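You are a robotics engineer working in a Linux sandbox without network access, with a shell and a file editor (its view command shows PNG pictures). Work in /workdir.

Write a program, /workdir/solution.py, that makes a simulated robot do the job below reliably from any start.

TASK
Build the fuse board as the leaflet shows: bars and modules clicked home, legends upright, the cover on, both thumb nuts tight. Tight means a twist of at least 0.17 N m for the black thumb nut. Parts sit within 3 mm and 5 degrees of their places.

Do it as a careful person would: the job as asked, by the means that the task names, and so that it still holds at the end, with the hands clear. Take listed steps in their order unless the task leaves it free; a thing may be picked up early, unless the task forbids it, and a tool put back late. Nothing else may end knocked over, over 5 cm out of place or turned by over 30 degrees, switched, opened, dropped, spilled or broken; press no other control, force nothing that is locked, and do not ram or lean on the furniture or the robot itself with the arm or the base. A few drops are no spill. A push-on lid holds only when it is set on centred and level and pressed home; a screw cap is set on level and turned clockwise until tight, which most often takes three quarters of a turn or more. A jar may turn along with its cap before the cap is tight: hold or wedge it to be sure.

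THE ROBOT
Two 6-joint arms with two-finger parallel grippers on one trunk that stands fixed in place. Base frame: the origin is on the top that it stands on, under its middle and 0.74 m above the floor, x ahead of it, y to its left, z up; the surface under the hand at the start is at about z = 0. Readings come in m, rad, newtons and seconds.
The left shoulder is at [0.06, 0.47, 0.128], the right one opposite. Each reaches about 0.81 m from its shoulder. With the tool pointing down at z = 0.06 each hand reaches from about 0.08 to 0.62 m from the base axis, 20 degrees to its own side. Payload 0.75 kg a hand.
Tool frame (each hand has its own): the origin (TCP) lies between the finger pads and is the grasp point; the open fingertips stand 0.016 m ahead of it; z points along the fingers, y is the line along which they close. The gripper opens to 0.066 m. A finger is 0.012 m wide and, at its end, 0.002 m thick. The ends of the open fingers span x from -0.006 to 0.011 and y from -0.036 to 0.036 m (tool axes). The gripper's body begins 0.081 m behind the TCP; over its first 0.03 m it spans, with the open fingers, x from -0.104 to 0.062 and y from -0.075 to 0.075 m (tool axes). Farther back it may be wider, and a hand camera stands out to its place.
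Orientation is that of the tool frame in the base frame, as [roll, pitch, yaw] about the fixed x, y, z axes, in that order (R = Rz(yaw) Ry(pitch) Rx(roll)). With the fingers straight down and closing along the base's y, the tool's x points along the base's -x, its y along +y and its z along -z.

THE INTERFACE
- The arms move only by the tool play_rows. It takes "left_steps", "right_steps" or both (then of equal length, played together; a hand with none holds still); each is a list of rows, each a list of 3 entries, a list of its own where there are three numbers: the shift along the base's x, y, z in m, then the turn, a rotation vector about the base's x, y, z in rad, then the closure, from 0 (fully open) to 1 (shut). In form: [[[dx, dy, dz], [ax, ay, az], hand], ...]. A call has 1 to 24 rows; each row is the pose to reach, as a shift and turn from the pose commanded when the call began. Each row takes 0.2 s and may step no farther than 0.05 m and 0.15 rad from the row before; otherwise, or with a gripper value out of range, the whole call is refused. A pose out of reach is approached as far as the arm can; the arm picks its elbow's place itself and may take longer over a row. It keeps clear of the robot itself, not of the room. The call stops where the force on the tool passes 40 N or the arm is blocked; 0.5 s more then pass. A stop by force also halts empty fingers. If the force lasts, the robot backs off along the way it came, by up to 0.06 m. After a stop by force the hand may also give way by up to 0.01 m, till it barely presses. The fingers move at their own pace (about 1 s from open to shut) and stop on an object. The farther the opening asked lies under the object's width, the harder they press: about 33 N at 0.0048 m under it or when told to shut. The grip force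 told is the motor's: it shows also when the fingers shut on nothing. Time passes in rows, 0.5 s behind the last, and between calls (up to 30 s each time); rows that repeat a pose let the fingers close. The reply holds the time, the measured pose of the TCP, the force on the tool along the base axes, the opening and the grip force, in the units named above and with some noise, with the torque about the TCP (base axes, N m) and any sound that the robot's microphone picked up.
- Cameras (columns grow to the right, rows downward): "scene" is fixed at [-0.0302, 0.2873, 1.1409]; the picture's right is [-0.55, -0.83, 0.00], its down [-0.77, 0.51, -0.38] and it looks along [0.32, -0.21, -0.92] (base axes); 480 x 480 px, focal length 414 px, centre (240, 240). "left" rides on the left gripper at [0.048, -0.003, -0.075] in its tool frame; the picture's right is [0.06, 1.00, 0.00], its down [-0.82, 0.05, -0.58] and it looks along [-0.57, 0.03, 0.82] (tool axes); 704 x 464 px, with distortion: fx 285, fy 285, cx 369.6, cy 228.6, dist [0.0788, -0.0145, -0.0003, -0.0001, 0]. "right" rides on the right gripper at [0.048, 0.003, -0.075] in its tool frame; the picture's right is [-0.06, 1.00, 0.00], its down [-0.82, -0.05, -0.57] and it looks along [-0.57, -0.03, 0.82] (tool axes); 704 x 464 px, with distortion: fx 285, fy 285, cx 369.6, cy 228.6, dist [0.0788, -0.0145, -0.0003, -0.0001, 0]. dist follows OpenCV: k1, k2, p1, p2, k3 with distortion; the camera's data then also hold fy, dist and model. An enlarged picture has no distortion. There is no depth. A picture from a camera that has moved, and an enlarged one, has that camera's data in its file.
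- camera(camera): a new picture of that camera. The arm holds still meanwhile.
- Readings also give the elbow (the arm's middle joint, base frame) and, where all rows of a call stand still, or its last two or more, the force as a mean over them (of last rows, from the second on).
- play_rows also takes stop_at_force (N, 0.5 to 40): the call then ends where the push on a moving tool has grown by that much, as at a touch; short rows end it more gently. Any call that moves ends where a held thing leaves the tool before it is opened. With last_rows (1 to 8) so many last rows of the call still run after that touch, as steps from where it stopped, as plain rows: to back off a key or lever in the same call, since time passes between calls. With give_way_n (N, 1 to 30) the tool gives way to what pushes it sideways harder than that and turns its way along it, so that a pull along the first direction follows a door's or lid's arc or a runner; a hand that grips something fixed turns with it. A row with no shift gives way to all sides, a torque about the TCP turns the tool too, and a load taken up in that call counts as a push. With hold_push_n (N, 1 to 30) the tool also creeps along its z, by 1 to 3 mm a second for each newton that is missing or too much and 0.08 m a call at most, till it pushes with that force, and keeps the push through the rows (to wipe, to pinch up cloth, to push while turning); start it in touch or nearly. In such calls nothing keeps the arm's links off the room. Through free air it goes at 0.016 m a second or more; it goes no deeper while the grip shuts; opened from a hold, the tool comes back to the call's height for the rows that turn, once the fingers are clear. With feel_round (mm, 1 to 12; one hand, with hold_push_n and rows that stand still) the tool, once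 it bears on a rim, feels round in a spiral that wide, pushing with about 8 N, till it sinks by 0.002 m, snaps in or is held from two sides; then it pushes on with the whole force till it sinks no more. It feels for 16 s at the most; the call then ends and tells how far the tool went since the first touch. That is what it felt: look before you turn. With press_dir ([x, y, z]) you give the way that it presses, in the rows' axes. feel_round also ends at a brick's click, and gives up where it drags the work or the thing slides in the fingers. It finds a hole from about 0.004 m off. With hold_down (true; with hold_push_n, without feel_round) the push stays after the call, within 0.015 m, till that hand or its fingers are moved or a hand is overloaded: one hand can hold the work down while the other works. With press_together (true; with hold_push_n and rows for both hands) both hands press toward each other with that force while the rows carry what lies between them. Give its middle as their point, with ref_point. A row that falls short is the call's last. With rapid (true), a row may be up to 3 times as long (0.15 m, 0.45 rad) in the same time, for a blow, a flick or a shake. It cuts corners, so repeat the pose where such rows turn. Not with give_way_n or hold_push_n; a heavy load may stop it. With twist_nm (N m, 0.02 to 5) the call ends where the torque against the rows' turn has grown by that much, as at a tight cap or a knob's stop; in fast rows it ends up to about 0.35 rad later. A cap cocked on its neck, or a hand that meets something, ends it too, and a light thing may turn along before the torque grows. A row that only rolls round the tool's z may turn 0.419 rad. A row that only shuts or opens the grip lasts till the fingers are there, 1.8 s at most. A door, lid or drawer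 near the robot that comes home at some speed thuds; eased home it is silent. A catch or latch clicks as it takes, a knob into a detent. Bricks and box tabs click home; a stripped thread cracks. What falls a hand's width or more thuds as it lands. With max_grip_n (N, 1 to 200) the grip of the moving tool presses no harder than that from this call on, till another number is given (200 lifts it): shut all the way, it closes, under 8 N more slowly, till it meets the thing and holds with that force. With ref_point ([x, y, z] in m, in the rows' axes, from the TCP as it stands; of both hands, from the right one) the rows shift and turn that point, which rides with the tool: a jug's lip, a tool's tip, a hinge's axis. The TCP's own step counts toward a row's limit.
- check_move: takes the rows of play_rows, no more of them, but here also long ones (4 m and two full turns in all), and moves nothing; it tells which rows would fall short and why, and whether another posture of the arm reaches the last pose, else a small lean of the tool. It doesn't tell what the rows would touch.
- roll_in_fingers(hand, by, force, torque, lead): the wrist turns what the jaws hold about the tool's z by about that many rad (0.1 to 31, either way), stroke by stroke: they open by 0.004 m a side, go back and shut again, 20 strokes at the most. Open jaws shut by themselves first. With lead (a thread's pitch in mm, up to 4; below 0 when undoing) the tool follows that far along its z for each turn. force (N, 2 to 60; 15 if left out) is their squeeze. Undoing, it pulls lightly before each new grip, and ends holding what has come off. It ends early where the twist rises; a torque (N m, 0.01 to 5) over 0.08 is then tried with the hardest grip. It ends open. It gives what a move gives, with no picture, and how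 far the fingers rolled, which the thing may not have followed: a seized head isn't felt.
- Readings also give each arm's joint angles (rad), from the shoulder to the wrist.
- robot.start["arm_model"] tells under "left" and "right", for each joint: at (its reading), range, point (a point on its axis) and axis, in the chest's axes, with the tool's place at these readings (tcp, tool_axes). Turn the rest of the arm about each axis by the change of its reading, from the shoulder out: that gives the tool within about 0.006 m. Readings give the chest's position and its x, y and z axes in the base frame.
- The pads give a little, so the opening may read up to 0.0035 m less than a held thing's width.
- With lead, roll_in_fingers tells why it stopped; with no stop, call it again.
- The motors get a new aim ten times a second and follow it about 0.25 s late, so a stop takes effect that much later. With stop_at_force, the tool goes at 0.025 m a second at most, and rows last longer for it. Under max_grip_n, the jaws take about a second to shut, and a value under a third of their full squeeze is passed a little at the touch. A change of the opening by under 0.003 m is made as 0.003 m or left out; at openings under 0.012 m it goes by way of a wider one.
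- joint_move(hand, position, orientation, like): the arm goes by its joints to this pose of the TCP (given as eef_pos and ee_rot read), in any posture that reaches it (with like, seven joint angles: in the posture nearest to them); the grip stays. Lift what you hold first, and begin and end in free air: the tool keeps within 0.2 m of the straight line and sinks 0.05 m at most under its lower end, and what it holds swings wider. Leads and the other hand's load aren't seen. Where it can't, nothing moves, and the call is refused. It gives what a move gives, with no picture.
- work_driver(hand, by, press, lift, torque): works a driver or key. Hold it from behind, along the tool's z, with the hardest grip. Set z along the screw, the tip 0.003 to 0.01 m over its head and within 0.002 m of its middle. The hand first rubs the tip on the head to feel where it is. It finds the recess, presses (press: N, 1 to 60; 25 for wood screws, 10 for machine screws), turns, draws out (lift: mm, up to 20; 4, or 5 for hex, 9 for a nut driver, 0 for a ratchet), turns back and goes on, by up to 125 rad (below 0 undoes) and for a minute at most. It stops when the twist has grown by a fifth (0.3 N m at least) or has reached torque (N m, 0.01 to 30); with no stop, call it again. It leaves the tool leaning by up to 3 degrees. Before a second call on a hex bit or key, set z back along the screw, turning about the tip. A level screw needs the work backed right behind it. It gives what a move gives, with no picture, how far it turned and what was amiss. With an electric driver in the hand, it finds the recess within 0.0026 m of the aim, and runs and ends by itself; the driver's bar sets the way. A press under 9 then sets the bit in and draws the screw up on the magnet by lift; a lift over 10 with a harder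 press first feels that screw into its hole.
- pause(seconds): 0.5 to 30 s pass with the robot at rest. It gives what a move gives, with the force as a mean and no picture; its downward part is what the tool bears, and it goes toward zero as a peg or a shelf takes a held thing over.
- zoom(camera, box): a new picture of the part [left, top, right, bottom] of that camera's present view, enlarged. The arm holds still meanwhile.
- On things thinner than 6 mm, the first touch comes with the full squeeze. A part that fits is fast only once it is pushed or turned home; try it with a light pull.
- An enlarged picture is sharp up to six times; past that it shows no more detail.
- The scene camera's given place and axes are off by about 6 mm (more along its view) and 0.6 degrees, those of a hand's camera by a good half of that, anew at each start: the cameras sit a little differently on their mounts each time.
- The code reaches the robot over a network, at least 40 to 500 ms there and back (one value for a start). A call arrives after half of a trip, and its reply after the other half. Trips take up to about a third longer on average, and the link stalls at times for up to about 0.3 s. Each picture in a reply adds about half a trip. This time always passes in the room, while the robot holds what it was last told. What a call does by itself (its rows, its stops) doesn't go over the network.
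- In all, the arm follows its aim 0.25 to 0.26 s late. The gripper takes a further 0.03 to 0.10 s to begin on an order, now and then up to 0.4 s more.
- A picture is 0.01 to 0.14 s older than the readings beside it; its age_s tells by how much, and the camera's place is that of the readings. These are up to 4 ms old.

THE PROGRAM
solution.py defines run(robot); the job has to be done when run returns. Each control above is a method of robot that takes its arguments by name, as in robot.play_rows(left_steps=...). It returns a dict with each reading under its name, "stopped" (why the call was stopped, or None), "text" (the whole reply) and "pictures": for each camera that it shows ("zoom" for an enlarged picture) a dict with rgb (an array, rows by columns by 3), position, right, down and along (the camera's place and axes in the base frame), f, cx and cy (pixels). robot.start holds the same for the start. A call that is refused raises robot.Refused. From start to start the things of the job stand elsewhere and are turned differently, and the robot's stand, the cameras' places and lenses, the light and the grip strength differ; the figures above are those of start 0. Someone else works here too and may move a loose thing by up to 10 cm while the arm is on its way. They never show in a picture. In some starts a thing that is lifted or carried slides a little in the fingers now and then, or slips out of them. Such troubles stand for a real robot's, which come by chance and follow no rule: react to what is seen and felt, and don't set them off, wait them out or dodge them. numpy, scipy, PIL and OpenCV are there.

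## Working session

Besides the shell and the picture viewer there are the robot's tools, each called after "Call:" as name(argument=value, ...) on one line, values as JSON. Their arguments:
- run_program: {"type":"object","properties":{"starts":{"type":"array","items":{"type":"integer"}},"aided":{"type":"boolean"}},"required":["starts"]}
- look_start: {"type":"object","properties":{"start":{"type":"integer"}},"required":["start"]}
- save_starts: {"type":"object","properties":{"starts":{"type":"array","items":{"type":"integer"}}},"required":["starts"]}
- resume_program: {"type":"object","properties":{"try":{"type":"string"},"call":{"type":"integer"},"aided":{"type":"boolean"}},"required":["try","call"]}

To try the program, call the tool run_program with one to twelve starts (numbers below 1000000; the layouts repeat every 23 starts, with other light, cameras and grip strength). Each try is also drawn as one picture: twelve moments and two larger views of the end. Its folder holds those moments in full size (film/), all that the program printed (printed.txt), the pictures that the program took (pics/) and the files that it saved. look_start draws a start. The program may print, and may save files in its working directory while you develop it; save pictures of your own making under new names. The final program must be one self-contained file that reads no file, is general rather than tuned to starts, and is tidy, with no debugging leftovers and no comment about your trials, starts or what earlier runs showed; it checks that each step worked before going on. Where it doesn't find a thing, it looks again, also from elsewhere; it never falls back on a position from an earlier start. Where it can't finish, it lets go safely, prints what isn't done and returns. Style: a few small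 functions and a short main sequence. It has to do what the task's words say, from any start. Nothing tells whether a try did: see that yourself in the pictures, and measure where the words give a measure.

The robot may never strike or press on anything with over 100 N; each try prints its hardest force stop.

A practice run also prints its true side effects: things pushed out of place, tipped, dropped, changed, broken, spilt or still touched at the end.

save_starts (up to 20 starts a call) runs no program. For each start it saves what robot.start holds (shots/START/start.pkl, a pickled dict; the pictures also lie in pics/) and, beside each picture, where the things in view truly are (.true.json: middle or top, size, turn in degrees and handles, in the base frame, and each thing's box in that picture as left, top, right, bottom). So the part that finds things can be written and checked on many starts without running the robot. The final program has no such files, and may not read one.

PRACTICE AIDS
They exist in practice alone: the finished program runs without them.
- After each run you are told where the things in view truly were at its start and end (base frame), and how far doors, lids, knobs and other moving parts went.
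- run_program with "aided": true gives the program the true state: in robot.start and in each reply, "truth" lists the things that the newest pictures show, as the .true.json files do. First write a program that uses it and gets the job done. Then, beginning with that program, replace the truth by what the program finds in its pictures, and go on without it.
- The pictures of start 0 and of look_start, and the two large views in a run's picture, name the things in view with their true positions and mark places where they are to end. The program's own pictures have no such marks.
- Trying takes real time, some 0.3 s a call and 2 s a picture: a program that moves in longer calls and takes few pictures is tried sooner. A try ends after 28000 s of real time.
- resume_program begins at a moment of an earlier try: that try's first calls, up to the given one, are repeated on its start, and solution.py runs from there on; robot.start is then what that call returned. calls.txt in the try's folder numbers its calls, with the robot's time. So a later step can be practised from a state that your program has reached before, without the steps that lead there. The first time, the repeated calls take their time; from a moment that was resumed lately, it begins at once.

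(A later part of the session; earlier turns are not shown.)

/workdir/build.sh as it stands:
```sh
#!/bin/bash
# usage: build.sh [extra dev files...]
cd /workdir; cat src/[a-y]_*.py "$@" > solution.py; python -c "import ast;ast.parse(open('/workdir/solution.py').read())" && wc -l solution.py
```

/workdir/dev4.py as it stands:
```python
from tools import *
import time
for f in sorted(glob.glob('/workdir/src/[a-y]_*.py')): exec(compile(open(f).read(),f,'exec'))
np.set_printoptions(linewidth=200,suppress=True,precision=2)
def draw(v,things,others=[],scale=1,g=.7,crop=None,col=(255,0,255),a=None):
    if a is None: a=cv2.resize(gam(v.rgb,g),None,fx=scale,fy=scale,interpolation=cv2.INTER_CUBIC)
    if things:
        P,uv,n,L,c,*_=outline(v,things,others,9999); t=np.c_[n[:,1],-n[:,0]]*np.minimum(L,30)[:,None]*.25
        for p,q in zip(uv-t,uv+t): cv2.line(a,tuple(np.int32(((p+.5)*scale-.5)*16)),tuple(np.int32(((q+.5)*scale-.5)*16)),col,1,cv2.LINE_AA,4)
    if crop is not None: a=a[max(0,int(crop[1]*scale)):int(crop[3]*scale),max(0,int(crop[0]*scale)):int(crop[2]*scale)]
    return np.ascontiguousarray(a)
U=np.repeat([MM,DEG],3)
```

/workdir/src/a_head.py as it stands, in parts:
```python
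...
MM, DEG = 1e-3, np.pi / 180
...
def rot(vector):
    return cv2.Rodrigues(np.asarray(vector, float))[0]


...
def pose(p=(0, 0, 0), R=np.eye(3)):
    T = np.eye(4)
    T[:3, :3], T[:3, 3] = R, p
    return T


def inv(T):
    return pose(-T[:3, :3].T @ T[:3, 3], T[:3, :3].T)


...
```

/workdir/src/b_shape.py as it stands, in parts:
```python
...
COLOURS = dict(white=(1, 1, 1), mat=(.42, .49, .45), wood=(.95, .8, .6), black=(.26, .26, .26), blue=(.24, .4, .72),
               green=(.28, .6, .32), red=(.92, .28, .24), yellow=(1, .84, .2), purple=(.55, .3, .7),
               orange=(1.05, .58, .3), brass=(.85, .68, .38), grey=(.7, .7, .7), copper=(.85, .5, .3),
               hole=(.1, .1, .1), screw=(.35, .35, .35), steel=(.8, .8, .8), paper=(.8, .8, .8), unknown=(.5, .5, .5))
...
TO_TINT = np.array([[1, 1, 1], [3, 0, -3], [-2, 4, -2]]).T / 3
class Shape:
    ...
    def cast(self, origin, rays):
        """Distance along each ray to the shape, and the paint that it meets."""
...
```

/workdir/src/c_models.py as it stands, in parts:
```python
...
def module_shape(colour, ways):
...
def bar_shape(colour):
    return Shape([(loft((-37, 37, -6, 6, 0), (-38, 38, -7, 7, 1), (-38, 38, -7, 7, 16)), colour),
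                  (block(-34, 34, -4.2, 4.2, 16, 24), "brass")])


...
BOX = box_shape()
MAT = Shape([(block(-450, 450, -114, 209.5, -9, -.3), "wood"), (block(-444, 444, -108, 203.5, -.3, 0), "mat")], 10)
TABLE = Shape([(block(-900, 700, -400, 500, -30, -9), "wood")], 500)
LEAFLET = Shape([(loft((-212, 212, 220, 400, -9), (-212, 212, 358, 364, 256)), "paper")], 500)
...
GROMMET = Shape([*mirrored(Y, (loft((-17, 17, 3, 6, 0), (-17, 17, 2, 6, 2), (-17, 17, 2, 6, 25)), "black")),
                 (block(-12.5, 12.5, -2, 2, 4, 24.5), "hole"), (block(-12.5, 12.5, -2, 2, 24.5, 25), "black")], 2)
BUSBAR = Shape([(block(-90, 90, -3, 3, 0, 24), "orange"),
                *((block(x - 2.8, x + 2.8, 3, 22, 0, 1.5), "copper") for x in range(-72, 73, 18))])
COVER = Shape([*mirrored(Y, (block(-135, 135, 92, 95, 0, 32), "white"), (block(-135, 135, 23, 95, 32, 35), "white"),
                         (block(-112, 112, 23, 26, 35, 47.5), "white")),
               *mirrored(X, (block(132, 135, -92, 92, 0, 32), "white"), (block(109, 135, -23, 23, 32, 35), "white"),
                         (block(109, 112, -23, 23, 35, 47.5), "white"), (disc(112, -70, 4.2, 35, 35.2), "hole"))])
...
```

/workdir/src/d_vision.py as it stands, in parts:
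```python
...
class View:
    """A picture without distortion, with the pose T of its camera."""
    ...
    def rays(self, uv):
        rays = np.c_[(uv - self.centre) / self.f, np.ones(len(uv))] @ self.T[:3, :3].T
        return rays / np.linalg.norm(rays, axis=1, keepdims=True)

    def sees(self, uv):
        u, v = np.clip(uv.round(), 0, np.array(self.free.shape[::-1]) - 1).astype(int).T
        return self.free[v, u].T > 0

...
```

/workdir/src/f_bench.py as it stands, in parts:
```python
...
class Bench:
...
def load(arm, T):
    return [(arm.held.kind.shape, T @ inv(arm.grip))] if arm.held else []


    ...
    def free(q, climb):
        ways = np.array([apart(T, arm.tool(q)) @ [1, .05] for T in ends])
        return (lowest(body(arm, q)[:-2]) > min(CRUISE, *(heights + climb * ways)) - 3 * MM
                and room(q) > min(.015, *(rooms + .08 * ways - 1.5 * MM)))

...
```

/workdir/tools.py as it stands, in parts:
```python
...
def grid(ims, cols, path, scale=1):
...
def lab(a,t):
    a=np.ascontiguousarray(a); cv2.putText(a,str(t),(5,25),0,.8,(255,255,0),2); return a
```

Call:
run_program(starts=[0,4,17])

```text
start 0: the program ran to its end; ended at 64 s after 54 calls; force stops 0; side effects: none; picture: runs/010_start0/film.png
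truly, at the start (base frame, m): slide-in grommet middle [0.5, 0.437, 0.021], turned 35.0 degrees; slide-in grommet middle [0.44, 0.441, 0.021], turned -83.0 degrees; slide-in grommet middle [0.532, 0.315, 0.011], turned -137.0 degrees; slide-in grommet middle [0.492, 0.184, 0.021], turned 110.0 degrees; orange busbar middle [0.483, -0.339, 0.021], turned 110.0 degrees; fuse board cover middle [0.297, 0.362, 0.033], turned 78.0 degrees; blue neutral bar middle [0.485, 0.074, 0.016], turned 83.0 degrees; green earth bar middle [0.48, -0.021, 0.021], turned -90.0 degrees; red main switch middle [0.169, -0.129, 0.024], turned -180.0 degrees; white trip switch middle [0.37, -0.155, 0.047], turned -90.0 degrees; black breaker middle [0.37, -0.318, 0.047], turned -90.0 degrees; purple breaker middle [0.245, -0.22, 0.047], turned -90.0 degrees; purple breaker middle [0.37, -0.367, 0.047], turned -90.0 degrees; yellow breaker middle [0.245, -0.318, 0.047], turned -90.0 degrees; blue breaker middle [0.37, -0.269, 0.047], turned -90.0 degrees; blue breaker middle [0.245, -0.367, 0.047], turned -90.0 degrees
truly, at the end (base frame, m): slide-in grommet middle [0.5, 0.437, 0.021], turned 35.0 degrees; slide-in grommet middle [0.44, 0.441, 0.021], turned -83.0 degrees; slide-in grommet middle [0.532, 0.315, 0.011], turned -137.0 degrees; slide-in grommet middle [0.492, 0.184, 0.021], turned 110.0 degrees; orange busbar middle [0.483, -0.339, 0.021], turned 110.0 degrees; fuse board cover middle [0.297, 0.362, 0.033], turned 78.0 degrees; blue neutral bar middle [0.485, 0.074, 0.016], turned 83.0 degrees; green earth bar middle [0.48, -0.021, 0.021], turned -90.0 degrees; red main switch middle [0.169, -0.129, 0.024], turned -180.0 degrees; white trip switch middle [0.37, -0.155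, 0.047], turned -90.0 degrees; black breaker middle [0.37, -0.318, 0.047], turned -90.0 degrees; purple breaker middle [0.245, -0.22, 0.047], turned -90.0 degrees; purple breaker middle [0.37, -0.367, 0.047], turned -90.0 degrees; yellow breaker middle [0.245, -0.318, 0.047], turned -90.0 degrees; blue breaker middle [0.37, -0.269, 0.047], turned -90.0 degrees; blue breaker middle [0.245, -0.367, 0.047], turned -90.0 degrees
right cal 0.51 [-3.2 10.3  0.9  2.6 -0.2 -0.2] 7.3
right cal 0.52 [-1.1  0.5  0.6  0.2 -0.1  0.1] 11.6
right cal 0.51 [ 0.1  0.3  0.9  0.3  0.2 -0. ] 15.1
right cal 0.52 [ 0.3 -0.  -0.4 -0.2  0.3 -0. ] 21.5
right sur 0.46 [-1.1  0.1  1.1  0.3 -0.2 -0.1] 24.5
right sur 0.57 [ 0.7  0.7 -0.1 -0.1  0.1  0. ] 27.1
right sur 0.61 [-0.6 -0.5 -0.2  0.1  0.1 -0.1] 29.6
right sur 0.4 [-0.5 -0.2  0.6  0.  -0.   0.1] 32.1
left cal 0.47 [2.3 9.8 0.8 0.7 1.7 0.6] 37.5
left cal 0.49 [ 0.4 -0.6 -0.2 -0.6  0.3  0.3] 42.8
left cal 0.46 [-1.7 -0.   0.1  0.3  0.  -0.1] 46.3
left cal 0.48 [ 0.5 -0.5  0.2  0.   0.1 -0. ] 52.8
left sur 0.46 [ 0.1 -0.7  0.2  0.1  0.   0.1] 55.3
left sur 0.55 [-1.   2.3 -1.2 -0.1 -0.3  0.1] 57.8
left sur 0.46 [ 0.5 -0.4  1.1  0.1  0.1  0.1] 60.8
left sur 0.33 [ 0.1  0.5  0.3 -0.  -0.  -0.1] 63.2
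63.28564453125

start 4: the program ran to its end; ended at 82 s after 54 calls; force stops 0; side effects: none; picture: runs/010_start4/film.png
truly, at the start (base frame, m): slide-in grommet middle [0.441, 0.478, 0.021], turned 25.0 degrees; slide-in grommet middle [0.432, 0.306, 0.021], turned 109.0 degrees; slide-in grommet middle [0.511, 0.401, 0.021], turned 23.0 degrees; slide-in grommet middle [0.45, 0.246, 0.021], turned -143.0 degrees; orange busbar middle [0.273, -0.436, 0.013], turned -6.0 degrees; fuse board cover middle [0.305, 0.345, 0.033], turned -90.0 degrees; blue neutral bar middle [0.48, 0.101, 0.021], turned -90.0 degrees; green earth bar middle [0.469, -0.093, 0.016], turned 76.0 degrees; red main switch middle [0.152, -0.135, 0.022], turned 180.0 degrees; white trip switch middle [0.37, -0.155, 0.047], turned -90.0 degrees; black breaker middle [0.37, -0.318, 0.047], turned -90.0 degrees; purple breaker middle [0.245, -0.22, 0.047], turned -90.0 degrees; purple breaker middle [0.37, -0.367, 0.047], turned -90.0 degrees; yellow breaker middle [0.245, -0.318, 0.047], turned -90.0 degrees; blue breaker middle [0.37, -0.269, 0.047], turned -90.0 degrees; blue breaker middle [0.245, -0.367, 0.047], turned -90.0 degrees
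truly, at the end (base frame, m): slide-in grommet middle [0.441, 0.478, 0.021], turned 25.0 degrees; slide-in grommet middle [0.432, 0.306, 0.021], turned 109.0 degrees; slide-in grommet middle [0.511, 0.401, 0.021], turned 23.0 degrees; slide-in grommet middle [0.45, 0.246, 0.021], turned -143.0 degrees; orange busbar middle [0.273, -0.436, 0.013], turned -6.0 degrees; fuse board cover middle [0.305, 0.345, 0.033], turned -90.0 degrees; blue neutral bar middle [0.48, 0.101, 0.021], turned -90.0 degrees; green earth bar middle [0.469, -0.093, 0.016], turned 76.0 degrees; red main switch middle [0.152, -0.135, 0.022], turned 180.0 degrees; white trip switch middle [0.37, -0.155, 0.047], turned -90.0 degrees; black breaker middle [0.37, -0.318, 0.047], turned -90.0 degrees; purple breaker middle [0.245, -0.22, 0.047], turned -90.0 degrees; purple breaker middle [0.37, -0.367, 0.047], turned -90.0 degrees; yellow breaker middle [0.245, -0.318, 0.047], turned -90.0 degrees; blue breaker middle [0.37, -0.269, 0.047], turned -90.0 degrees; blue breaker middle [0.245, -0.367, 0.047], turned -90.0 degrees
right cal 0.54 [-0.5  3.6  0.5  2.2  3.6 -0.9] 9.4
right cal 0.55 [ 0.4 -0.1 -0.7 -0.3 -0.3 -0.3] 14.7
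right cal 0.53 [-2.7 -0.2  1.6 -0.2  0.4 -0. ] 19.2
right cal 0.55 [ 0.6 -1.5 -0.7 -0.1 -0.2 -0.1] 26.8
right sur 0.49 [-0.   0.3  1.4  0.   0.2  0. ] 30.6
right sur 0.61 [ 0.3  1.2 -0.1  0.1  0.1  0.1] 34.0
right sur 0.68 [-0.2 -0.2  0.   0.2 -0.1  0. ] 37.6
right sur 0.45 [-0.3 -0.1  0.2  0.  -0.  -0. ] 41.0
left cal 0.52 [ 2.6  6.5 -1.4  0.8  0.3  2.9] 47.5
left cal 0.53 [-0.8  2.4  0.3 -1.1  0.3 -0.1] 53.8
left cal 0.5 [-0.6 -1.1  0.6  0.2 -0.1 -0.1] 58.2
left cal 0.53 [ 0.5 -0.4 -0.2 -0.1  0.   0. ] 65.9
left sur 0.5 [ 0.1 -0.4  0.1  0.1  0.1 -0. ] 69.6
left sur 0.59 [-0.8 -0.1 -0.9 -0.  -0.1  0.1] 73.1
left sur 0.53 [-0.6  0.7 -0.1  0.1  0.4 -0.1] 77.0
left sur 0.36 [-1.6 -0.1 -0.2 -0.2 -0.4  0.1] 80.4
73.81335997581482

start 17: the program ran to its end; ended at 88 s after 54 calls; force stops 0; side effects: none; picture: runs/010_start17/film.png
truly, at the start (base frame, m): slide-in grommet middle [0.507, 0.226, 0.021], turned 155.0 degrees; slide-in grommet middle [0.513, 0.332, 0.021], turned -74.0 degrees; slide-in grommet middle [0.434, 0.269, 0.021], turned 36.0 degrees; slide-in grommet middle [0.438, 0.168, 0.021], turned 10.0 degrees; orange busbar middle [0.479, -0.3, 0.021], turned -90.0 degrees; fuse board cover middle [0.305, 0.295, 0.033], turned -90.0 degrees; blue neutral bar middle [0.436, 0.005, 0.016], turned 71.0 degrees; green earth bar middle [0.456, -0.092, 0.016], turned 178.0 degrees; red main switch middle [0.164, -0.186, 0.024], turned 180.0 degrees; white trip switch middle [0.37, -0.205, 0.047], turned -90.0 degrees; black breaker middle [0.37, -0.368, 0.047], turned -90.0 degrees; purple breaker middle [0.245, -0.27, 0.047], turned -90.0 degrees; purple breaker middle [0.37, -0.417, 0.047], turned -90.0 degrees; yellow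 breaker middle [0.245, -0.368, 0.047], turned -90.0 degrees; blue breaker middle [0.37, -0.319, 0.047], turned -90.0 degrees; blue breaker middle [0.245, -0.417, 0.047], turned -90.0 degrees
truly, at the end (base frame, m): slide-in grommet middle [0.507, 0.226, 0.021], turned 155.0 degrees; slide-in grommet middle [0.513, 0.332, 0.021], turned -74.0 degrees; slide-in grommet middle [0.434, 0.269, 0.021], turned 36.0 degrees; slide-in grommet middle [0.438, 0.168, 0.021], turned 10.0 degrees; orange busbar middle [0.479, -0.3, 0.021], turned -90.0 degrees; fuse board cover middle [0.305, 0.295, 0.033], turned -90.0 degrees; blue neutral bar middle [0.436, 0.005, 0.016], turned 71.0 degrees; green earth bar middle [0.456, -0.092, 0.016], turned 178.0 degrees; red main switch middle [0.164, -0.186, 0.024], turned 180.0 degrees; white trip switch middle [0.37, -0.205, 0.047], turned -90.0 degrees; black breaker middle [0.37, -0.368, 0.047], turned -90.0 degrees; purple breaker middle [0.245, -0.27, 0.047], turned -90.0 degrees; purple breaker middle [0.37, -0.417, 0.047], turned -90.0 degrees; yellow breaker middle [0.245, -0.368, 0.047], turned -90.0 degrees; blue breaker middle [0.37, -0.319, 0.047], turned -90.0 degrees; blue breaker middle [0.245, -0.417, 0.047], turned -90.0 degrees
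right cal 0.24 [0. 0. 0. 0. 0. 0.] 10.1
right cal 0.29 [ 0.6 -1.9 -3.5 -0.5 -1.6  2.3] 15.6
right cal 0.23 [-0.  0.  0. -0.  0. -0.] 20.6
right cal 0.25 [ 1.1 -1.9  0.4  0.3  0.1 -0. ] 28.7
right sur 0.18 [-0.1  0.1 -0.1 -0.  -0.   0. ] 33.0
right sur 0.39 [-7.  -0.5 -0.3  0.5 -0.5  0.2] 37.0
right sur 0.42 [ 0.6  1.2  0.1 -0.1 -0.  -0.1] 41.0
right sur 0.31 [ 3.7 -1.1 -5.1 -0.4 -0.   0. ] 44.7
left cal 0.28 [ 2.1 18.4 -3.7  1.1 -0.9 -0.5] 51.7
left cal 0.34 [-0.9  2.7 -2.   0.1  0.2  0.2] 58.1
left cal 0.3 [-1.2 -2.7  0.6  0.1  0.1 -0. ] 62.9
left cal 0.29 [ 0.7 -1.8 -1.6  0.1 -0.2  0.1] 71.0
left sur 0.29 [-1.   0.4  1.3 -0.1  0.1 -0.4] 74.9
left sur 0.33 [ 2.7 -0.6  1.2 -0.3 -0.   0.2] 78.7
left sur 0.32 [ 1.7  0.9  0.2  0.1 -0.   0.1] 82.9
left sur 0.21 [-0.4  0.1 -0.3  0.1  0.1 -0.1] 86.7
81.65065622329712
```

```bash
cd /workdir; sed -i 's/^\(\s*\)print(arm.side,/\10 and print(arm.side,/' x_survey.py; ./build.sh x_survey.py
```

```text
768 solution.py
```

Call:
run_program(starts=[1,2,5,9,13,20])

```text
start 1: the program ran to its end; ended at 60 s after 54 calls; force stops 0; side effects: none; picture: runs/011_start1/film.png
truly, at the start (base frame, m): slide-in grommet middle [0.505, 0.297, 0.021], turned 79.0 degrees; slide-in grommet middle [0.452, 0.348, 0.021], turned -139.0 degrees; slide-in grommet middle [0.467, 0.487, 0.021], turned -144.0 degrees; slide-in grommet middle [0.5, 0.169, 0.021], turned 85.0 degrees; orange busbar middle [0.455, -0.295, 0.021], turned -84.0 degrees; fuse board cover middle [0.305, 0.345, 0.033], turned -90.0 degrees; blue neutral bar middle [0.48, 0.101, 0.021], turned -90.0 degrees; green earth bar middle [0.431, 0.095, 0.016], turned -100.0 degrees; red main switch middle [0.153, -0.07, 0.023], turned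 151.0 degrees; white trip switch middle [0.376, -0.155, 0.027], turned -108.0 degrees; black breaker middle [0.37, -0.318, 0.047], turned -90.0 degrees; purple breaker middle [0.245, -0.22, 0.047], turned -90.0 degrees; purple breaker middle [0.37, -0.367, 0.047], turned -90.0 degrees; yellow breaker middle [0.245, -0.318, 0.047], turned -90.0 degrees; blue breaker middle [0.37, -0.269, 0.047], turned -90.0 degrees; blue breaker middle [0.245, -0.367, 0.047], turned -90.0 degrees
truly, at the end (base frame, m): slide-in grommet middle [0.505, 0.297, 0.021], turned 79.0 degrees; slide-in grommet middle [0.452, 0.348, 0.021], turned -139.0 degrees; slide-in grommet middle [0.467, 0.487, 0.021], turned -144.0 degrees; slide-in grommet middle [0.5, 0.169, 0.021], turned 85.0 degrees; orange busbar middle [0.455, -0.295, 0.021], turned -84.0 degrees; fuse board cover middle [0.305, 0.345, 0.033], turned -90.0 degrees; blue neutral bar middle [0.48, 0.101, 0.021], turned -90.0 degrees; green earth bar middle [0.431, 0.095, 0.016], turned -100.0 degrees; red main switch middle [0.153, -0.07, 0.023], turned 151.0 degrees; white trip switch middle [0.376, -0.155, 0.027], turned -108.0 degrees; black breaker middle [0.37, -0.318, 0.047], turned -90.0 degrees; purple breaker middle [0.245, -0.22, 0.047], turned -90.0 degrees; purple breaker middle [0.37, -0.367, 0.047], turned -90.0 degrees; yellow breaker middle [0.245, -0.318, 0.047], turned -90.0 degrees; blue breaker middle [0.37, -0.269, 0.047], turned -90.0 degrees; blue breaker middle [0.245, -0.367, 0.047], turned -90.0 degrees
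65.52352929115295

start 2: the program ran to its end; ended at 57 s after 54 calls; force stops 0; side effects: none; picture: runs/011_start2/film.png
truly, at the start (base frame, m): slide-in grommet middle [0.419, 0.402, 0.021], turned 90.0 degrees; slide-in grommet middle [0.485, 0.427, 0.021], turned 127.0 degrees; slide-in grommet middle [0.433, 0.271, 0.021], turned 92.0 degrees; slide-in grommet middle [0.475, 0.247, 0.021], turned -90.0 degrees; orange busbar middle [0.527, -0.303, 0.02], turned -166.0 degrees; fuse board cover middle [0.305, 0.345, 0.033], turned -90.0 degrees; blue neutral bar middle [0.442, 0.151, 0.016], turned 90.0 degrees; green earth bar middle [0.441, 0.047, 0.016], turned -79.0 degrees; red main switch middle [0.135, -0.184, 0.022], turned -178.0 degrees; white trip switch middle [0.37, -0.155, 0.047], turned -90.0 degrees; black breaker middle [0.37, -0.318, 0.047], turned -90.0 degrees; purple breaker middle [0.245, -0.22, 0.047], turned -90.0 degrees; purple breaker middle [0.37, -0.367, 0.047], turned -90.0 degrees; yellow breaker middle [0.245, -0.318, 0.047], turned -90.0 degrees; blue breaker middle [0.37, -0.269, 0.047], turned -90.0 degrees; blue breaker middle [0.245, -0.367, 0.047], turned -90.0 degrees
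truly, at the end (base frame, m): slide-in grommet middle [0.419, 0.402, 0.021], turned 90.0 degrees; slide-in grommet middle [0.485, 0.427, 0.021], turned 127.0 degrees; slide-in grommet middle [0.433, 0.271, 0.021], turned 92.0 degrees; slide-in grommet middle [0.475, 0.247, 0.021], turned -90.0 degrees; orange busbar middle [0.527, -0.303, 0.02], turned -166.0 degrees; fuse board cover middle [0.305, 0.345, 0.033], turned -90.0 degrees; blue neutral bar middle [0.442, 0.151, 0.016], turned 90.0 degrees; green earth bar middle [0.441, 0.047, 0.016], turned -79.0 degrees; red main switch middle [0.135, -0.184, 0.022], turned -178.0 degrees; white trip switch middle [0.37, -0.155, 0.047], turned -90.0 degrees; black breaker middle [0.37, -0.318, 0.047], turned -90.0 degrees; purple breaker middle [0.245, -0.22, 0.047], turned -90.0 degrees; purple breaker middle [0.37, -0.367, 0.047], turned -90.0 degrees; yellow breaker middle [0.245, -0.318, 0.047], turned -90.0 degrees; blue breaker middle [0.37, -0.269, 0.047], turned -90.0 degrees; blue breaker middle [0.245, -0.367, 0.047], turned -90.0 degrees
65.05185008049011

start 5: the program ran to its end; ended at 72 s after 54 calls; force stops 0; side effects: none; picture: runs/011_start5/film.png
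truly, at the start (base frame, m): slide-in grommet middle [0.538, 0.311, 0.006], turned 115.0 degrees; slide-in grommet middle [0.507, 0.455, 0.021], turned 15.0 degrees; slide-in grommet middle [0.315, 0.203, 0.021], turned 3.0 degrees; slide-in grommet middle [0.475, 0.247, 0.021], turned -90.0 degrees; orange busbar middle [0.471, -0.286, 0.021], turned 106.0 degrees; fuse board cover middle [0.297, 0.381, 0.033], turned 96.0 degrees; blue neutral bar middle [0.459, 0.085, 0.016], turned -128.0 degrees; green earth bar middle [0.452, -0.047, 0.016], turned -52.0 degrees; red main switch middle [0.146, -0.152, 0.022], turned 175.0 degrees; white trip switch middle [0.37, -0.155, 0.047], turned -90.0 degrees; black breaker middle [0.37, -0.318, 0.047], turned -90.0 degrees; purple breaker middle [0.245, -0.22, 0.047], turned -90.0 degrees; purple breaker middle [0.37, -0.367, 0.047], turned -90.0 degrees; yellow breaker middle [0.245, -0.318, 0.047], turned -90.0 degrees; blue breaker middle [0.37, -0.269, 0.047], turned -90.0 degrees; blue breaker middle [0.245, -0.367, 0.047], turned -90.0 degrees
truly, at the end (base frame, m): slide-in grommet middle [0.538, 0.311, 0.006], turned 115.0 degrees; slide-in grommet middle [0.507, 0.455, 0.021], turned 15.0 degrees; slide-in grommet middle [0.315, 0.203, 0.021], turned 3.0 degrees; slide-in grommet middle [0.475, 0.247, 0.021], turned -90.0 degrees; orange busbar middle [0.471, -0.286, 0.021], turned 106.0 degrees; fuse board cover middle [0.297, 0.381, 0.033], turned 96.0 degrees; blue neutral bar middle [0.459, 0.085, 0.016], turned -128.0 degrees; green earth bar middle [0.452, -0.047, 0.016], turned -52.0 degrees; red main switch middle [0.146, -0.152, 0.022], turned 175.0 degrees; white trip switch middle [0.37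, -0.155, 0.047], turned -90.0 degrees; black breaker middle [0.37, -0.318, 0.047], turned -90.0 degrees; purple breaker middle [0.245, -0.22, 0.047], turned -90.0 degrees; purple breaker middle [0.37, -0.367, 0.047], turned -90.0 degrees; yellow breaker middle [0.245, -0.318, 0.047], turned -90.0 degrees; blue breaker middle [0.37, -0.269, 0.047], turned -90.0 degrees; blue breaker middle [0.245, -0.367, 0.047], turned -90.0 degrees
75.85926675796509

start 9: the program ran to its end; ended at 57 s after 54 calls; force stops 0; side effects: none; picture: runs/011_start9/film.png
truly, at the start (base frame, m): slide-in grommet middle [0.499, 0.374, 0.021], turned -151.0 degrees; slide-in grommet middle [0.433, 0.285, 0.021], turned 77.0 degrees; slide-in grommet middle [0.452, 0.362, 0.021], turned -121.0 degrees; orange busbar middle [0.377, -0.409, 0.021], turned 178.0 degrees; fuse board cover middle [0.305, 0.345, 0.033], turned -90.0 degrees; blue neutral bar middle [0.48, 0.101, 0.021], turned -90.0 degrees; green earth bar middle [0.452, -0.048, 0.016], turned -40.0 degrees; red main switch middle [0.245, -0.155, 0.047], turned -90.0 degrees; white trip switch middle [0.37, -0.155, 0.047], turned -90.0 degrees; black breaker middle [0.37, -0.318, 0.047], turned -90.0 degrees; purple breaker middle [0.245, -0.22, 0.047], turned -90.0 degrees; purple breaker middle [0.37, -0.367, 0.047], turned -90.0 degrees; yellow breaker middle [0.245, -0.318, 0.047], turned -90.0 degrees; blue breaker middle [0.37, -0.269, 0.047], turned -90.0 degrees; blue breaker middle [0.245, -0.367, 0.047], turned -90.0 degrees; green breaker middle [0.37, -0.22, 0.047], turned -90.0 degrees
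truly, at the end (base frame, m): slide-in grommet middle [0.499, 0.374, 0.021], turned -151.0 degrees; slide-in grommet middle [0.433, 0.285, 0.021], turned 77.0 degrees; slide-in grommet middle [0.452, 0.362, 0.021], turned -121.0 degrees; slide-in grommet middle [0.427, 0.19, 0.021], turned -126.0 degrees; orange busbar middle [0.377, -0.409, 0.021], turned 178.0 degrees; fuse board cover middle [0.305, 0.345, 0.033], turned -90.0 degrees; blue neutral bar middle [0.48, 0.101, 0.021], turned -90.0 degrees; green earth bar middle [0.452, -0.048, 0.016], turned -40.0 degrees; red main switch middle [0.245, -0.155, 0.047], turned -90.0 degrees; white trip switch middle [0.37, -0.155, 0.047], turned -90.0 degrees; black breaker middle [0.37, -0.318, 0.047], turned -90.0 degrees; purple breaker middle [0.245, -0.22, 0.047], turned -90.0 degrees; purple breaker middle [0.37, -0.367, 0.047], turned -90.0 degrees; yellow breaker middle [0.245, -0.318, 0.047], turned -90.0 degrees; blue breaker middle [0.37, -0.269, 0.047], turned -90.0 degrees; blue breaker middle [0.245, -0.367, 0.047], turned -90.0 degrees
65.64048957824707

start 13: the program ran to its end; ended at 64 s after 54 calls; force stops 0; side effects: none; picture: runs/011_start13/film.png
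truly, at the start (base frame, m): slide-in grommet middle [0.435, 0.395, 0.021], turned 147.0 degrees; slide-in grommet middle [0.432, 0.442, 0.021], turned -9.0 degrees; slide-in grommet middle [0.522, 0.34, 0.019], turned 149.0 degrees; slide-in grommet middle [0.448, 0.231, 0.021], turned 23.0 degrees; orange busbar middle [0.402, -0.413, 0.021], turned 174.0 degrees; fuse board cover middle [0.305, 0.345, 0.033], turned -90.0 degrees; blue neutral bar middle [0.485, 0.046, 0.016], turned 73.0 degrees; green earth bar middle [0.432, 0.013, 0.016], turned -95.0 degrees; red main switch middle [0.245, -0.155, 0.047], turned -90.0 degrees; white trip switch middle [0.37, -0.155, 0.047], turned -90.0 degrees; black breaker middle [0.37, -0.318, 0.047], turned -90.0 degrees; purple breaker middle [0.245, -0.22, 0.047], turned -90.0 degrees; purple breaker middle [0.37, -0.367, 0.047], turned -90.0 degrees; yellow breaker middle [0.245, -0.318, 0.047], turned -90.0 degrees; blue breaker middle [0.37, -0.269, 0.047], turned -90.0 degrees; blue breaker middle [0.245, -0.367, 0.047], turned -90.0 degrees
truly, at the end (base frame, m): slide-in grommet middle [0.435, 0.395, 0.021], turned 147.0 degrees; slide-in grommet middle [0.432, 0.442, 0.021], turned -9.0 degrees; slide-in grommet middle [0.522, 0.34, 0.019], turned 149.0 degrees; slide-in grommet middle [0.448, 0.231, 0.021], turned 23.0 degrees; orange busbar middle [0.402, -0.413, 0.021], turned 174.0 degrees; fuse board cover middle [0.305, 0.345, 0.033], turned -90.0 degrees; blue neutral bar middle [0.485, 0.046, 0.016], turned 73.0 degrees; green earth bar middle [0.432, 0.013, 0.016], turned -95.0 degrees; red main switch middle [0.245, -0.155, 0.047], turned -90.0 degrees; white trip switch middle [0.37, -0.155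, 0.047], turned -90.0 degrees; black breaker middle [0.37, -0.318, 0.047], turned -90.0 degrees; purple breaker middle [0.245, -0.22, 0.047], turned -90.0 degrees; purple breaker middle [0.37, -0.367, 0.047], turned -90.0 degrees; yellow breaker middle [0.245, -0.318, 0.047], turned -90.0 degrees; blue breaker middle [0.37, -0.269, 0.047], turned -90.0 degrees; blue breaker middle [0.245, -0.367, 0.047], turned -90.0 degrees
64.45453524589539

start 20: the program ran to its end; ended at 83 s after 54 calls; force stops 0; side effects: none; picture: runs/011_start20/film.png
truly, at the start (base frame, m): slide-in grommet middle [0.534, 0.306, 0.011], turned 41.0 degrees; slide-in grommet middle [0.498, 0.368, 0.021], turned 121.0 degrees; slide-in grommet middle [0.437, 0.382, 0.021], turned 176.0 degrees; slide-in grommet middle [0.432, 0.259, 0.021], turned 99.0 degrees; orange busbar middle [0.504, -0.361, 0.021], turned -102.0 degrees; fuse board cover middle [0.305, 0.345, 0.033], turned -90.0 degrees; blue neutral bar middle [0.48, 0.101, 0.021], turned -90.0 degrees; green earth bar middle [0.439, 0.009, 0.016], turned 74.0 degrees; red main switch middle [0.162, -0.146, 0.023], turned 180.0 degrees; white trip switch middle [0.331, -0.141, 0.027], turned -113.0 degrees; black breaker middle [0.37, -0.318, 0.047], turned -90.0 degrees; purple breaker middle [0.245, -0.22, 0.047], turned -90.0 degrees; purple breaker middle [0.37, -0.367, 0.047], turned -90.0 degrees; yellow breaker middle [0.245, -0.318, 0.047], turned -90.0 degrees; blue breaker middle [0.37, -0.269, 0.047], turned -90.0 degrees; blue breaker middle [0.245, -0.367, 0.047], turned -90.0 degrees
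truly, at the end (base frame, m): slide-in grommet middle [0.534, 0.306, 0.011], turned 41.0 degrees; slide-in grommet middle [0.498, 0.368, 0.021], turned 121.0 degrees; slide-in grommet middle [0.437, 0.382, 0.021], turned 176.0 degrees; slide-in grommet middle [0.432, 0.259, 0.021], turned 99.0 degrees; orange busbar middle [0.504, -0.361, 0.021], turned -102.0 degrees; fuse board cover middle [0.305, 0.345, 0.033], turned -90.0 degrees; blue neutral bar middle [0.48, 0.101, 0.021], turned -90.0 degrees; green earth bar middle [0.439, 0.009, 0.016], turned 74.0 degrees; red main switch middle [0.162, -0.146, 0.023], turned 180.0 degrees; white trip switch middle [0.331, -0.141, 0.027], turned -113.0 degrees; black breaker middle [0.37, -0.318, 0.047], turned -90.0 degrees; purple breaker middle [0.245, -0.22, 0.047], turned -90.0 degrees; purple breaker middle [0.37, -0.367, 0.047], turned -90.0 degrees; yellow breaker middle [0.245, -0.318, 0.047], turned -90.0 degrees; blue breaker middle [0.37, -0.269, 0.047], turned -90.0 degrees; blue breaker middle [0.245, -0.367, 0.047], turned -90.0 degrees
74.22496390342712
```

```bash
ls /workdir/runs
```

```text
003_start0
004_start13
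005_start20
006_start13
007_start13
008_start13
009_start13
010_start0
010_start17
010_start4
011_start1
011_start13
011_start2
011_start20
011_start5
011_start9
```

```bash
cd /workdir; cat >> dev4.py <<'E'
def mkview(d):
    v=View(dict(rgb=d['rgb'],f=d['f'],cx=d['centre'][0]+.5,cy=d['centre'][1]+.5,position=d['T'][:3,3],right=d['T'][:3,0],down=d['T'][:3,1],along=d['T'][:3,2]))
    v.free=np.unpackbits(d['free'])[:np.prod(d['shape'])].reshape(d['shape']); return v
def looks(st,run=None):
    f=sorted(glob.glob(f'/workdir/runs/{"%03d"%run if run else "*"}_start{st}/looks.pkl'))[-1]; D=pickle.load(open(f,'rb'))
    for l in D['looks']: l['views']=[mkview(d) for d in l['views']]
    return D['box'],D['looks']
def truth(st):
    out={}
    for c in ('scene','left','right'):
        for t in json.load(open(f'/workdir/shots/{st%23}/pics/000_{c}.true.json'))['things']: out[(t['name'],tuple(t['centre']))]=t
    return list(out.values())
def shade(v,a):
    a=a.copy(); m=cv2.resize(v.free,a.shape[1::-1],interpolation=cv2.INTER_NEAREST)==0; a[m]=(a[m]*.6+[0,0,70]).astype(np.uint8); return a
E
cat > t25.py <<'E'
from dev4 import *
B,L=looks(5)
S=[l for l in L if l['tag']=='survey']
grid([lab(shade(l['views'][1],draw(l['views'][1],[(BOX,B),(MAT,B)],g=.8)),round(l['share'],2)) for l in S],2,'v/a.png',.85)
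E
OMP_NUM_THREADS=1 python t25.py
```

```text
(no output)
```

View /workdir/v/a.png

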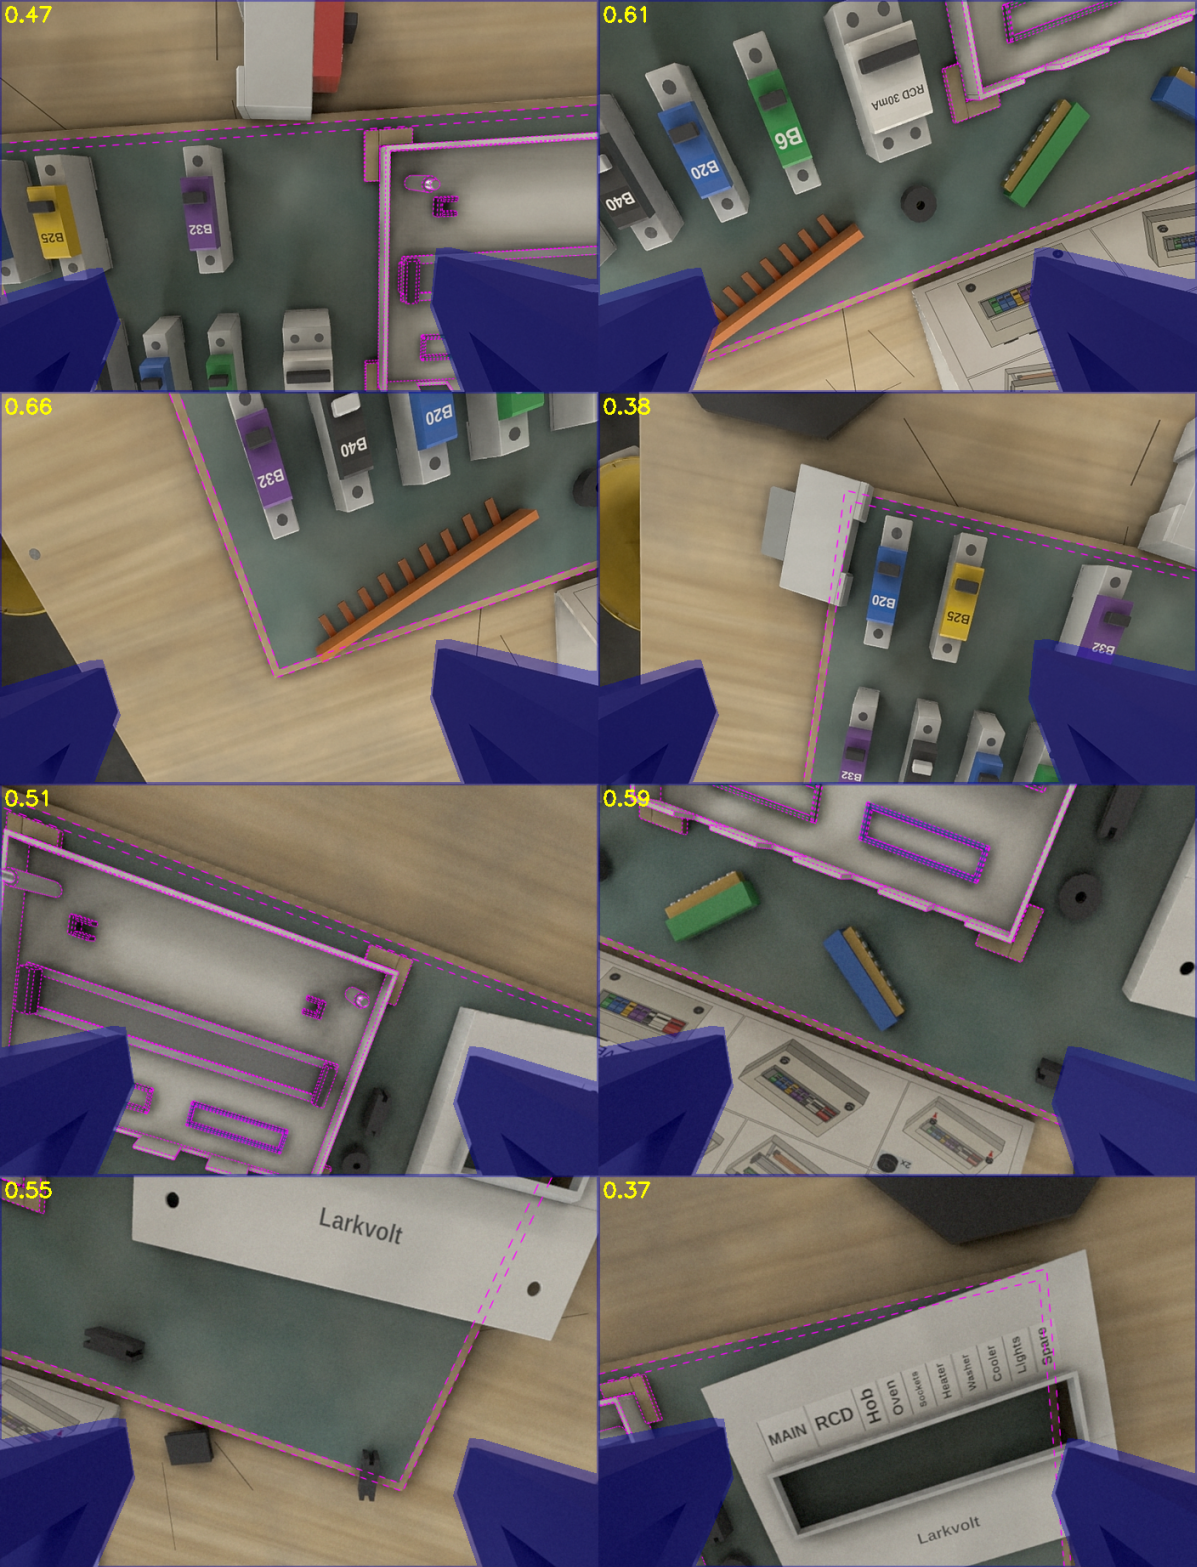

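```bash
cd /workdir; cat > t26.py <<'E'
from dev4 import *
SH={'red main switch':module_shape('red',2),'white trip switch':module_shape('white',2),'slide-in grommet':GROMMET,'orange busbar':BUSBAR,'fuse board cover':COVER,'blue neutral bar':bar_shape('blue'),'green earth bar':bar_shape('green')}
for c in 'black purple yellow blue green'.split(): SH[c+' breaker']=module_shape(c,1)
names=list(COLOURS); ALL={}
for st in (0,4,1,2,5,9,13,20):
    B,L=looks(st); th=[(BOX,B),(MAT,B),(TABLE,B),(LEAFLET,B)]
    for t in truth(st):
        if t['tilt']<1:
            s=SH[t['name']]; R=rot(Z*t['yaw']*DEG); th.append((s,pose(np.array(t['centre'])-R@s.middle,R)))
    th.append((SH['green breaker'],pose([.37,-.22,.009],B[:3,:3])))
    row=[]
    for l in L:
        v=l['views'][1]; H,W=v.free.shape; uv=np.mgrid[0:H:3,0:W:3][::-1].reshape(2,-1).T.astype(float)
        far,paint,idx=cast(v.T[:3,3],v.rays(uv),th); pm=paint.reshape(len(range(0,H,3)),-1).astype(np.uint8)
        ok=(cv2.erode(pm,np.ones((3,3)))==cv2.dilate(pm,np.ones((3,3)))).ravel()&v.sees(uv)
        col=v.image[uv[:,1].astype(int),uv[:,0].astype(int)]
        for p in np.unique(paint[ok]):
            m=ok&(paint==p)
            if m.sum()>8: ALL.setdefault((st,l['side'],names[p]),[]).append(col[m])
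pickle.dump(ALL,open('cols.pkl','wb'))
for p in ('white','mat','wood'):
    print(p)
    for (st,h,n),c in ALL.items():
        if n==p and st in(0,1,5,9,20): print('  ',st,h,np.median(np.vstack(c),0)-14,np.median(np.log(np.vstack(c))@TO_TINT,0),'per view',[int(np.median(x[:,1])-14) for x in c])
print('relative to white of the same camera: 10/50/90 %')
for p in names:
    R=[np.log(np.vstack(c))@TO_TINT-np.median(np.log(np.vstack(ALL[st,h,'white']))@TO_TINT,0) for (st,h,n),c in ALL.items() if n==p]
    if R:
        med=np.array([np.median(r,0) for r in R]); R=np.vstack([r[np.random.permutation(len(r))[:300]] for r in R])
        print('%7s'%p,len(med),*[np.percentile(R[:,k],[10,50,90]) for k in range(3)],'sd of medians',med.std(0),'rgb',np.exp(np.median(R,0)@np.linalg.inv(TO_TINT))*1.08-.08)
E
OMP_NUM_THREADS=1 python t26.py
```

```text
white
   0 right [102.47  90.49  75.85] [4.63 0.26 0.03] per view [89, 93, 92, 88, 80, 85, 96, 98]
   0 left [97.5  96.65 85.97] [4.68 0.11 0.06] per view [86, 93, 87, 89, 93, 89, 231, 158]
   1 right [129.83 124.08 114.9 ] [4.92 0.1  0.02] per view [129, 136, 122, 118, 108, 109, 60, 98]
   1 left [131.56 127.84 118.74] [4.94 0.08 0.02] per view [114, 127, 117, 116, 118, 130, 182, 158]
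   5 right [125.04 120.04 107.66] [4.88 0.13 0.04] per view [129, 133, 114, 113, 96, 115, 91, 95]
   5 left [125.06 121.   110.61] [4.89 0.1  0.03] per view [111, 116, 115, 114, 112, 120, 156, 142]
   9 right [95.1  93.2  84.98] [4.65 0.1  0.04] per view [99, 96, 93, 84, 85, 96, 86, 79]
   9 left [113.41 114.12 105.69] [4.83 0.06 0.05] per view [104, 108, 111, 95, 112, 121, 164, 155]
   20 right [116.85 117.33 110.96] [4.86 0.05 0.03] per view [106, 131, 126, 111, 108, 105, 90, 104]
   20 left [120.3  108.79  97.49] [4.81 0.18 0.  ] per view [97, 110, 98, 103, 107, 104, 135, 140]
mat
   0 right [51.91 53.88 44.14] [4.15 0.14 0.13] per view [44, 45, 43, 43, 61, 55, 84, 70]
   0 left [39.66 47.83 41.51] [ 4.04 -0.01  0.17] per view [46, 47, 48, 44, 45, 44, 69, 41]
   1 right [61.4  70.12 62.45] [ 4.37 -0.01  0.12] per view [79, 76, 53, 66, 70, 65, 66, 64]
   1 left [55.29 65.38 57.74] [ 4.3  -0.03  0.13] per view [67, 63, 65, 70, 51, 59, 81, 34]
   5 right [56.12 64.59 55.74] [4.29 0.01 0.14] per view [71, 70, 55, 61, 56, 65, 72, 61]
   5 left [53.21 61.74 54.65] [ 4.26 -0.01  0.14] per view [59, 57, 58, 59, 56, 64, 69, 32]
   9 right [44.69 53.09 46.38] [ 4.12 -0.04  0.14] per view [41, 48, 43, 39, 42, 59, 84, 51]
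   9 left [43.75 53.47 47.94] [ 4.13 -0.06  0.15] per view [51, 53, 50, 44, 55, 54, 65, 33]
   20 right [57.55 70.46 64.01] [ 4.35 -0.09  0.14] per view [55, 73, 61, 64, 64, 75, 85, 62]
   20 left [46.74 51.44 43.68] [4.12 0.07 0.11] per view [52, 57, 46, 58, 45, 48, 54, 30]
wood
   0 right [151.05 119.09  81.42] [4.85 0.54 0.07] per view [78, 92, 174, 91, 176, 129, 119]
   0 left [112.58  98.62  72.09] [4.67 0.41 0.11] per view [92, 77, 96, 170, 94, 53, 172, 96]
   1 right [145.22 122.89  91.41] [4.88 0.4  0.07] per view [97, 90, 111, 132, 122, 135, 121, 134]
   1 left [133.77 114.32  85.89] [4.82 0.39 0.08] per view [111, 76, 120, 120, 112, 73, 134, 110]
   5 right [139.41 118.57  86.22] [4.84 0.43 0.09] per view [81, 86, 101, 145, 96, 143, 134, 117]
   5 left [115.2   97.34  71.07] [4.67 0.41 0.08] per view [84, 81, 103, 113, 100, 82, 118, 91]
   9 right [121.96 105.37  77.87] [4.74 0.38 0.09] per view [62, 70, 87, 91, 138, 126, 104]
   9 left [115.2  101.83  76.82] [4.71 0.35 0.1 ] per view [87, 71, 111, 46, 98, 56, 128, 98]
   20 right [148.12 131.59 102.74] [4.94 0.34 0.08] per view [80, 97, 117, 146, 118, 143, 148, 125]
   20 left [117.93  93.48  67.16] [4.65 0.49 0.05] per view [82, 84, 95, 103, 94, 57, 100, 90]
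relative to white of the same camera: 10/50/90 %
  white 16 [-0.44 -0.01  0.26] [-0.03  0.    0.03] [-0.01  0.    0.01] sd of medians [0. 0. 0.] rgb [0.99 0.99 0.99]
    mat 16 [-0.99 -0.62 -0.24] [-0.19 -0.12 -0.06] [0.07 0.1  0.14] sd of medians [0.08 0.02 0.  ] rgb [0.45 0.53 0.52]
   wood 16 [-0.53 -0.08  0.25] [0.06 0.29 0.35] [0.03 0.05 0.07] sd of medians [0.12 0.02 0.  ] rgb [1.06 0.94 0.77]
  black 16 [-1.42 -0.96 -0.64] [-0.12 -0.07 -0.03] [-0.04 -0.02  0.01] sd of medians [0.1  0.01 0.  ] rgb [0.32 0.33 0.35]
   blue 16 [-0.93 -0.54 -0.18] [-1.11 -0.95 -0.38] [-0.14 -0.1  -0.03] sd of medians [0.22 0.08 0.02] rgb [0.32 0.52 0.95]
  green 16 [-1.04 -0.65 -0.31] [-0.3  -0.2  -0.12] [0.21 0.73 0.9 ] sd of medians [0.12 0.03 0.06] rgb [0.35 0.73 0.44]
    red 3 [-0.82 -0.58  0.18] [0.06 0.95 1.17] [-0.69 -0.58 -0.09] sd of medians [0.19 0.01 0.01] rgb [1.04 0.37 0.36]
 yellow 8 [-0.63 -0.24 -0.02] [0.04 1.13 1.44] [0.03 0.53 0.73] sd of medians [0.08 0.04 0.02] rgb [1.22 1.02 0.34]
 purple 8 [-0.7  -0.37  0.01] [-0.34 -0.29 -0.14] [-0.73 -0.62  0.05] sd of medians [0.09 0.02 0.01] rgb [0.68 0.47 0.93]
 orange 6 [-0.84 -0.4  -0.03] [0.3  0.95 1.13] [-0.06 -0.01  0.04] sd of medians [0.18 0.25 0.01] rgb [1.09 0.64 0.37]
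  brass 10 [-1.15 -0.5  -0.22] [0.04 0.51 0.68] [0.   0.17 0.29] sd of medians [0.05 0.03 0.02] rgb [0.73 0.63 0.41]
 copper 6 [-1.04 -0.55 -0.01] [0.01 0.37 0.83] [-0.08 -0.    0.06] sd of medians [0.3  0.33 0.05] rgb [0.67 0.54 0.44]
   hole 2 [-1.06  0.2   0.27] [-0.02 -0.01 -0.  ] [-0.01 -0.    0.02] sd of medians [0.15 0.   0.  ] rgb [1.23 1.23 1.24]
  screw 8 [-0.02  0.12  0.34] [-0.1  -0.05 -0.02] [-0.03 -0.01  0.01] sd of medians [0.07 0.01 0.  ] rgb [1.11 1.13 1.18]
  steel 16 [-0.61 -0.39 -0.11] [-0.08 -0.04 -0.01] [-0.02 -0.01  0.  ] sd of medians [0.04 0.01 0.  ] rgb [0.64 0.65 0.67]
  paper 16 [-0.45 -0.02  0.19] [0.   0.04 0.09] [-0.01  0.    0.02] sd of medians [0.07 0.02 0.  ] rgb [1.   0.98 0.95]
```

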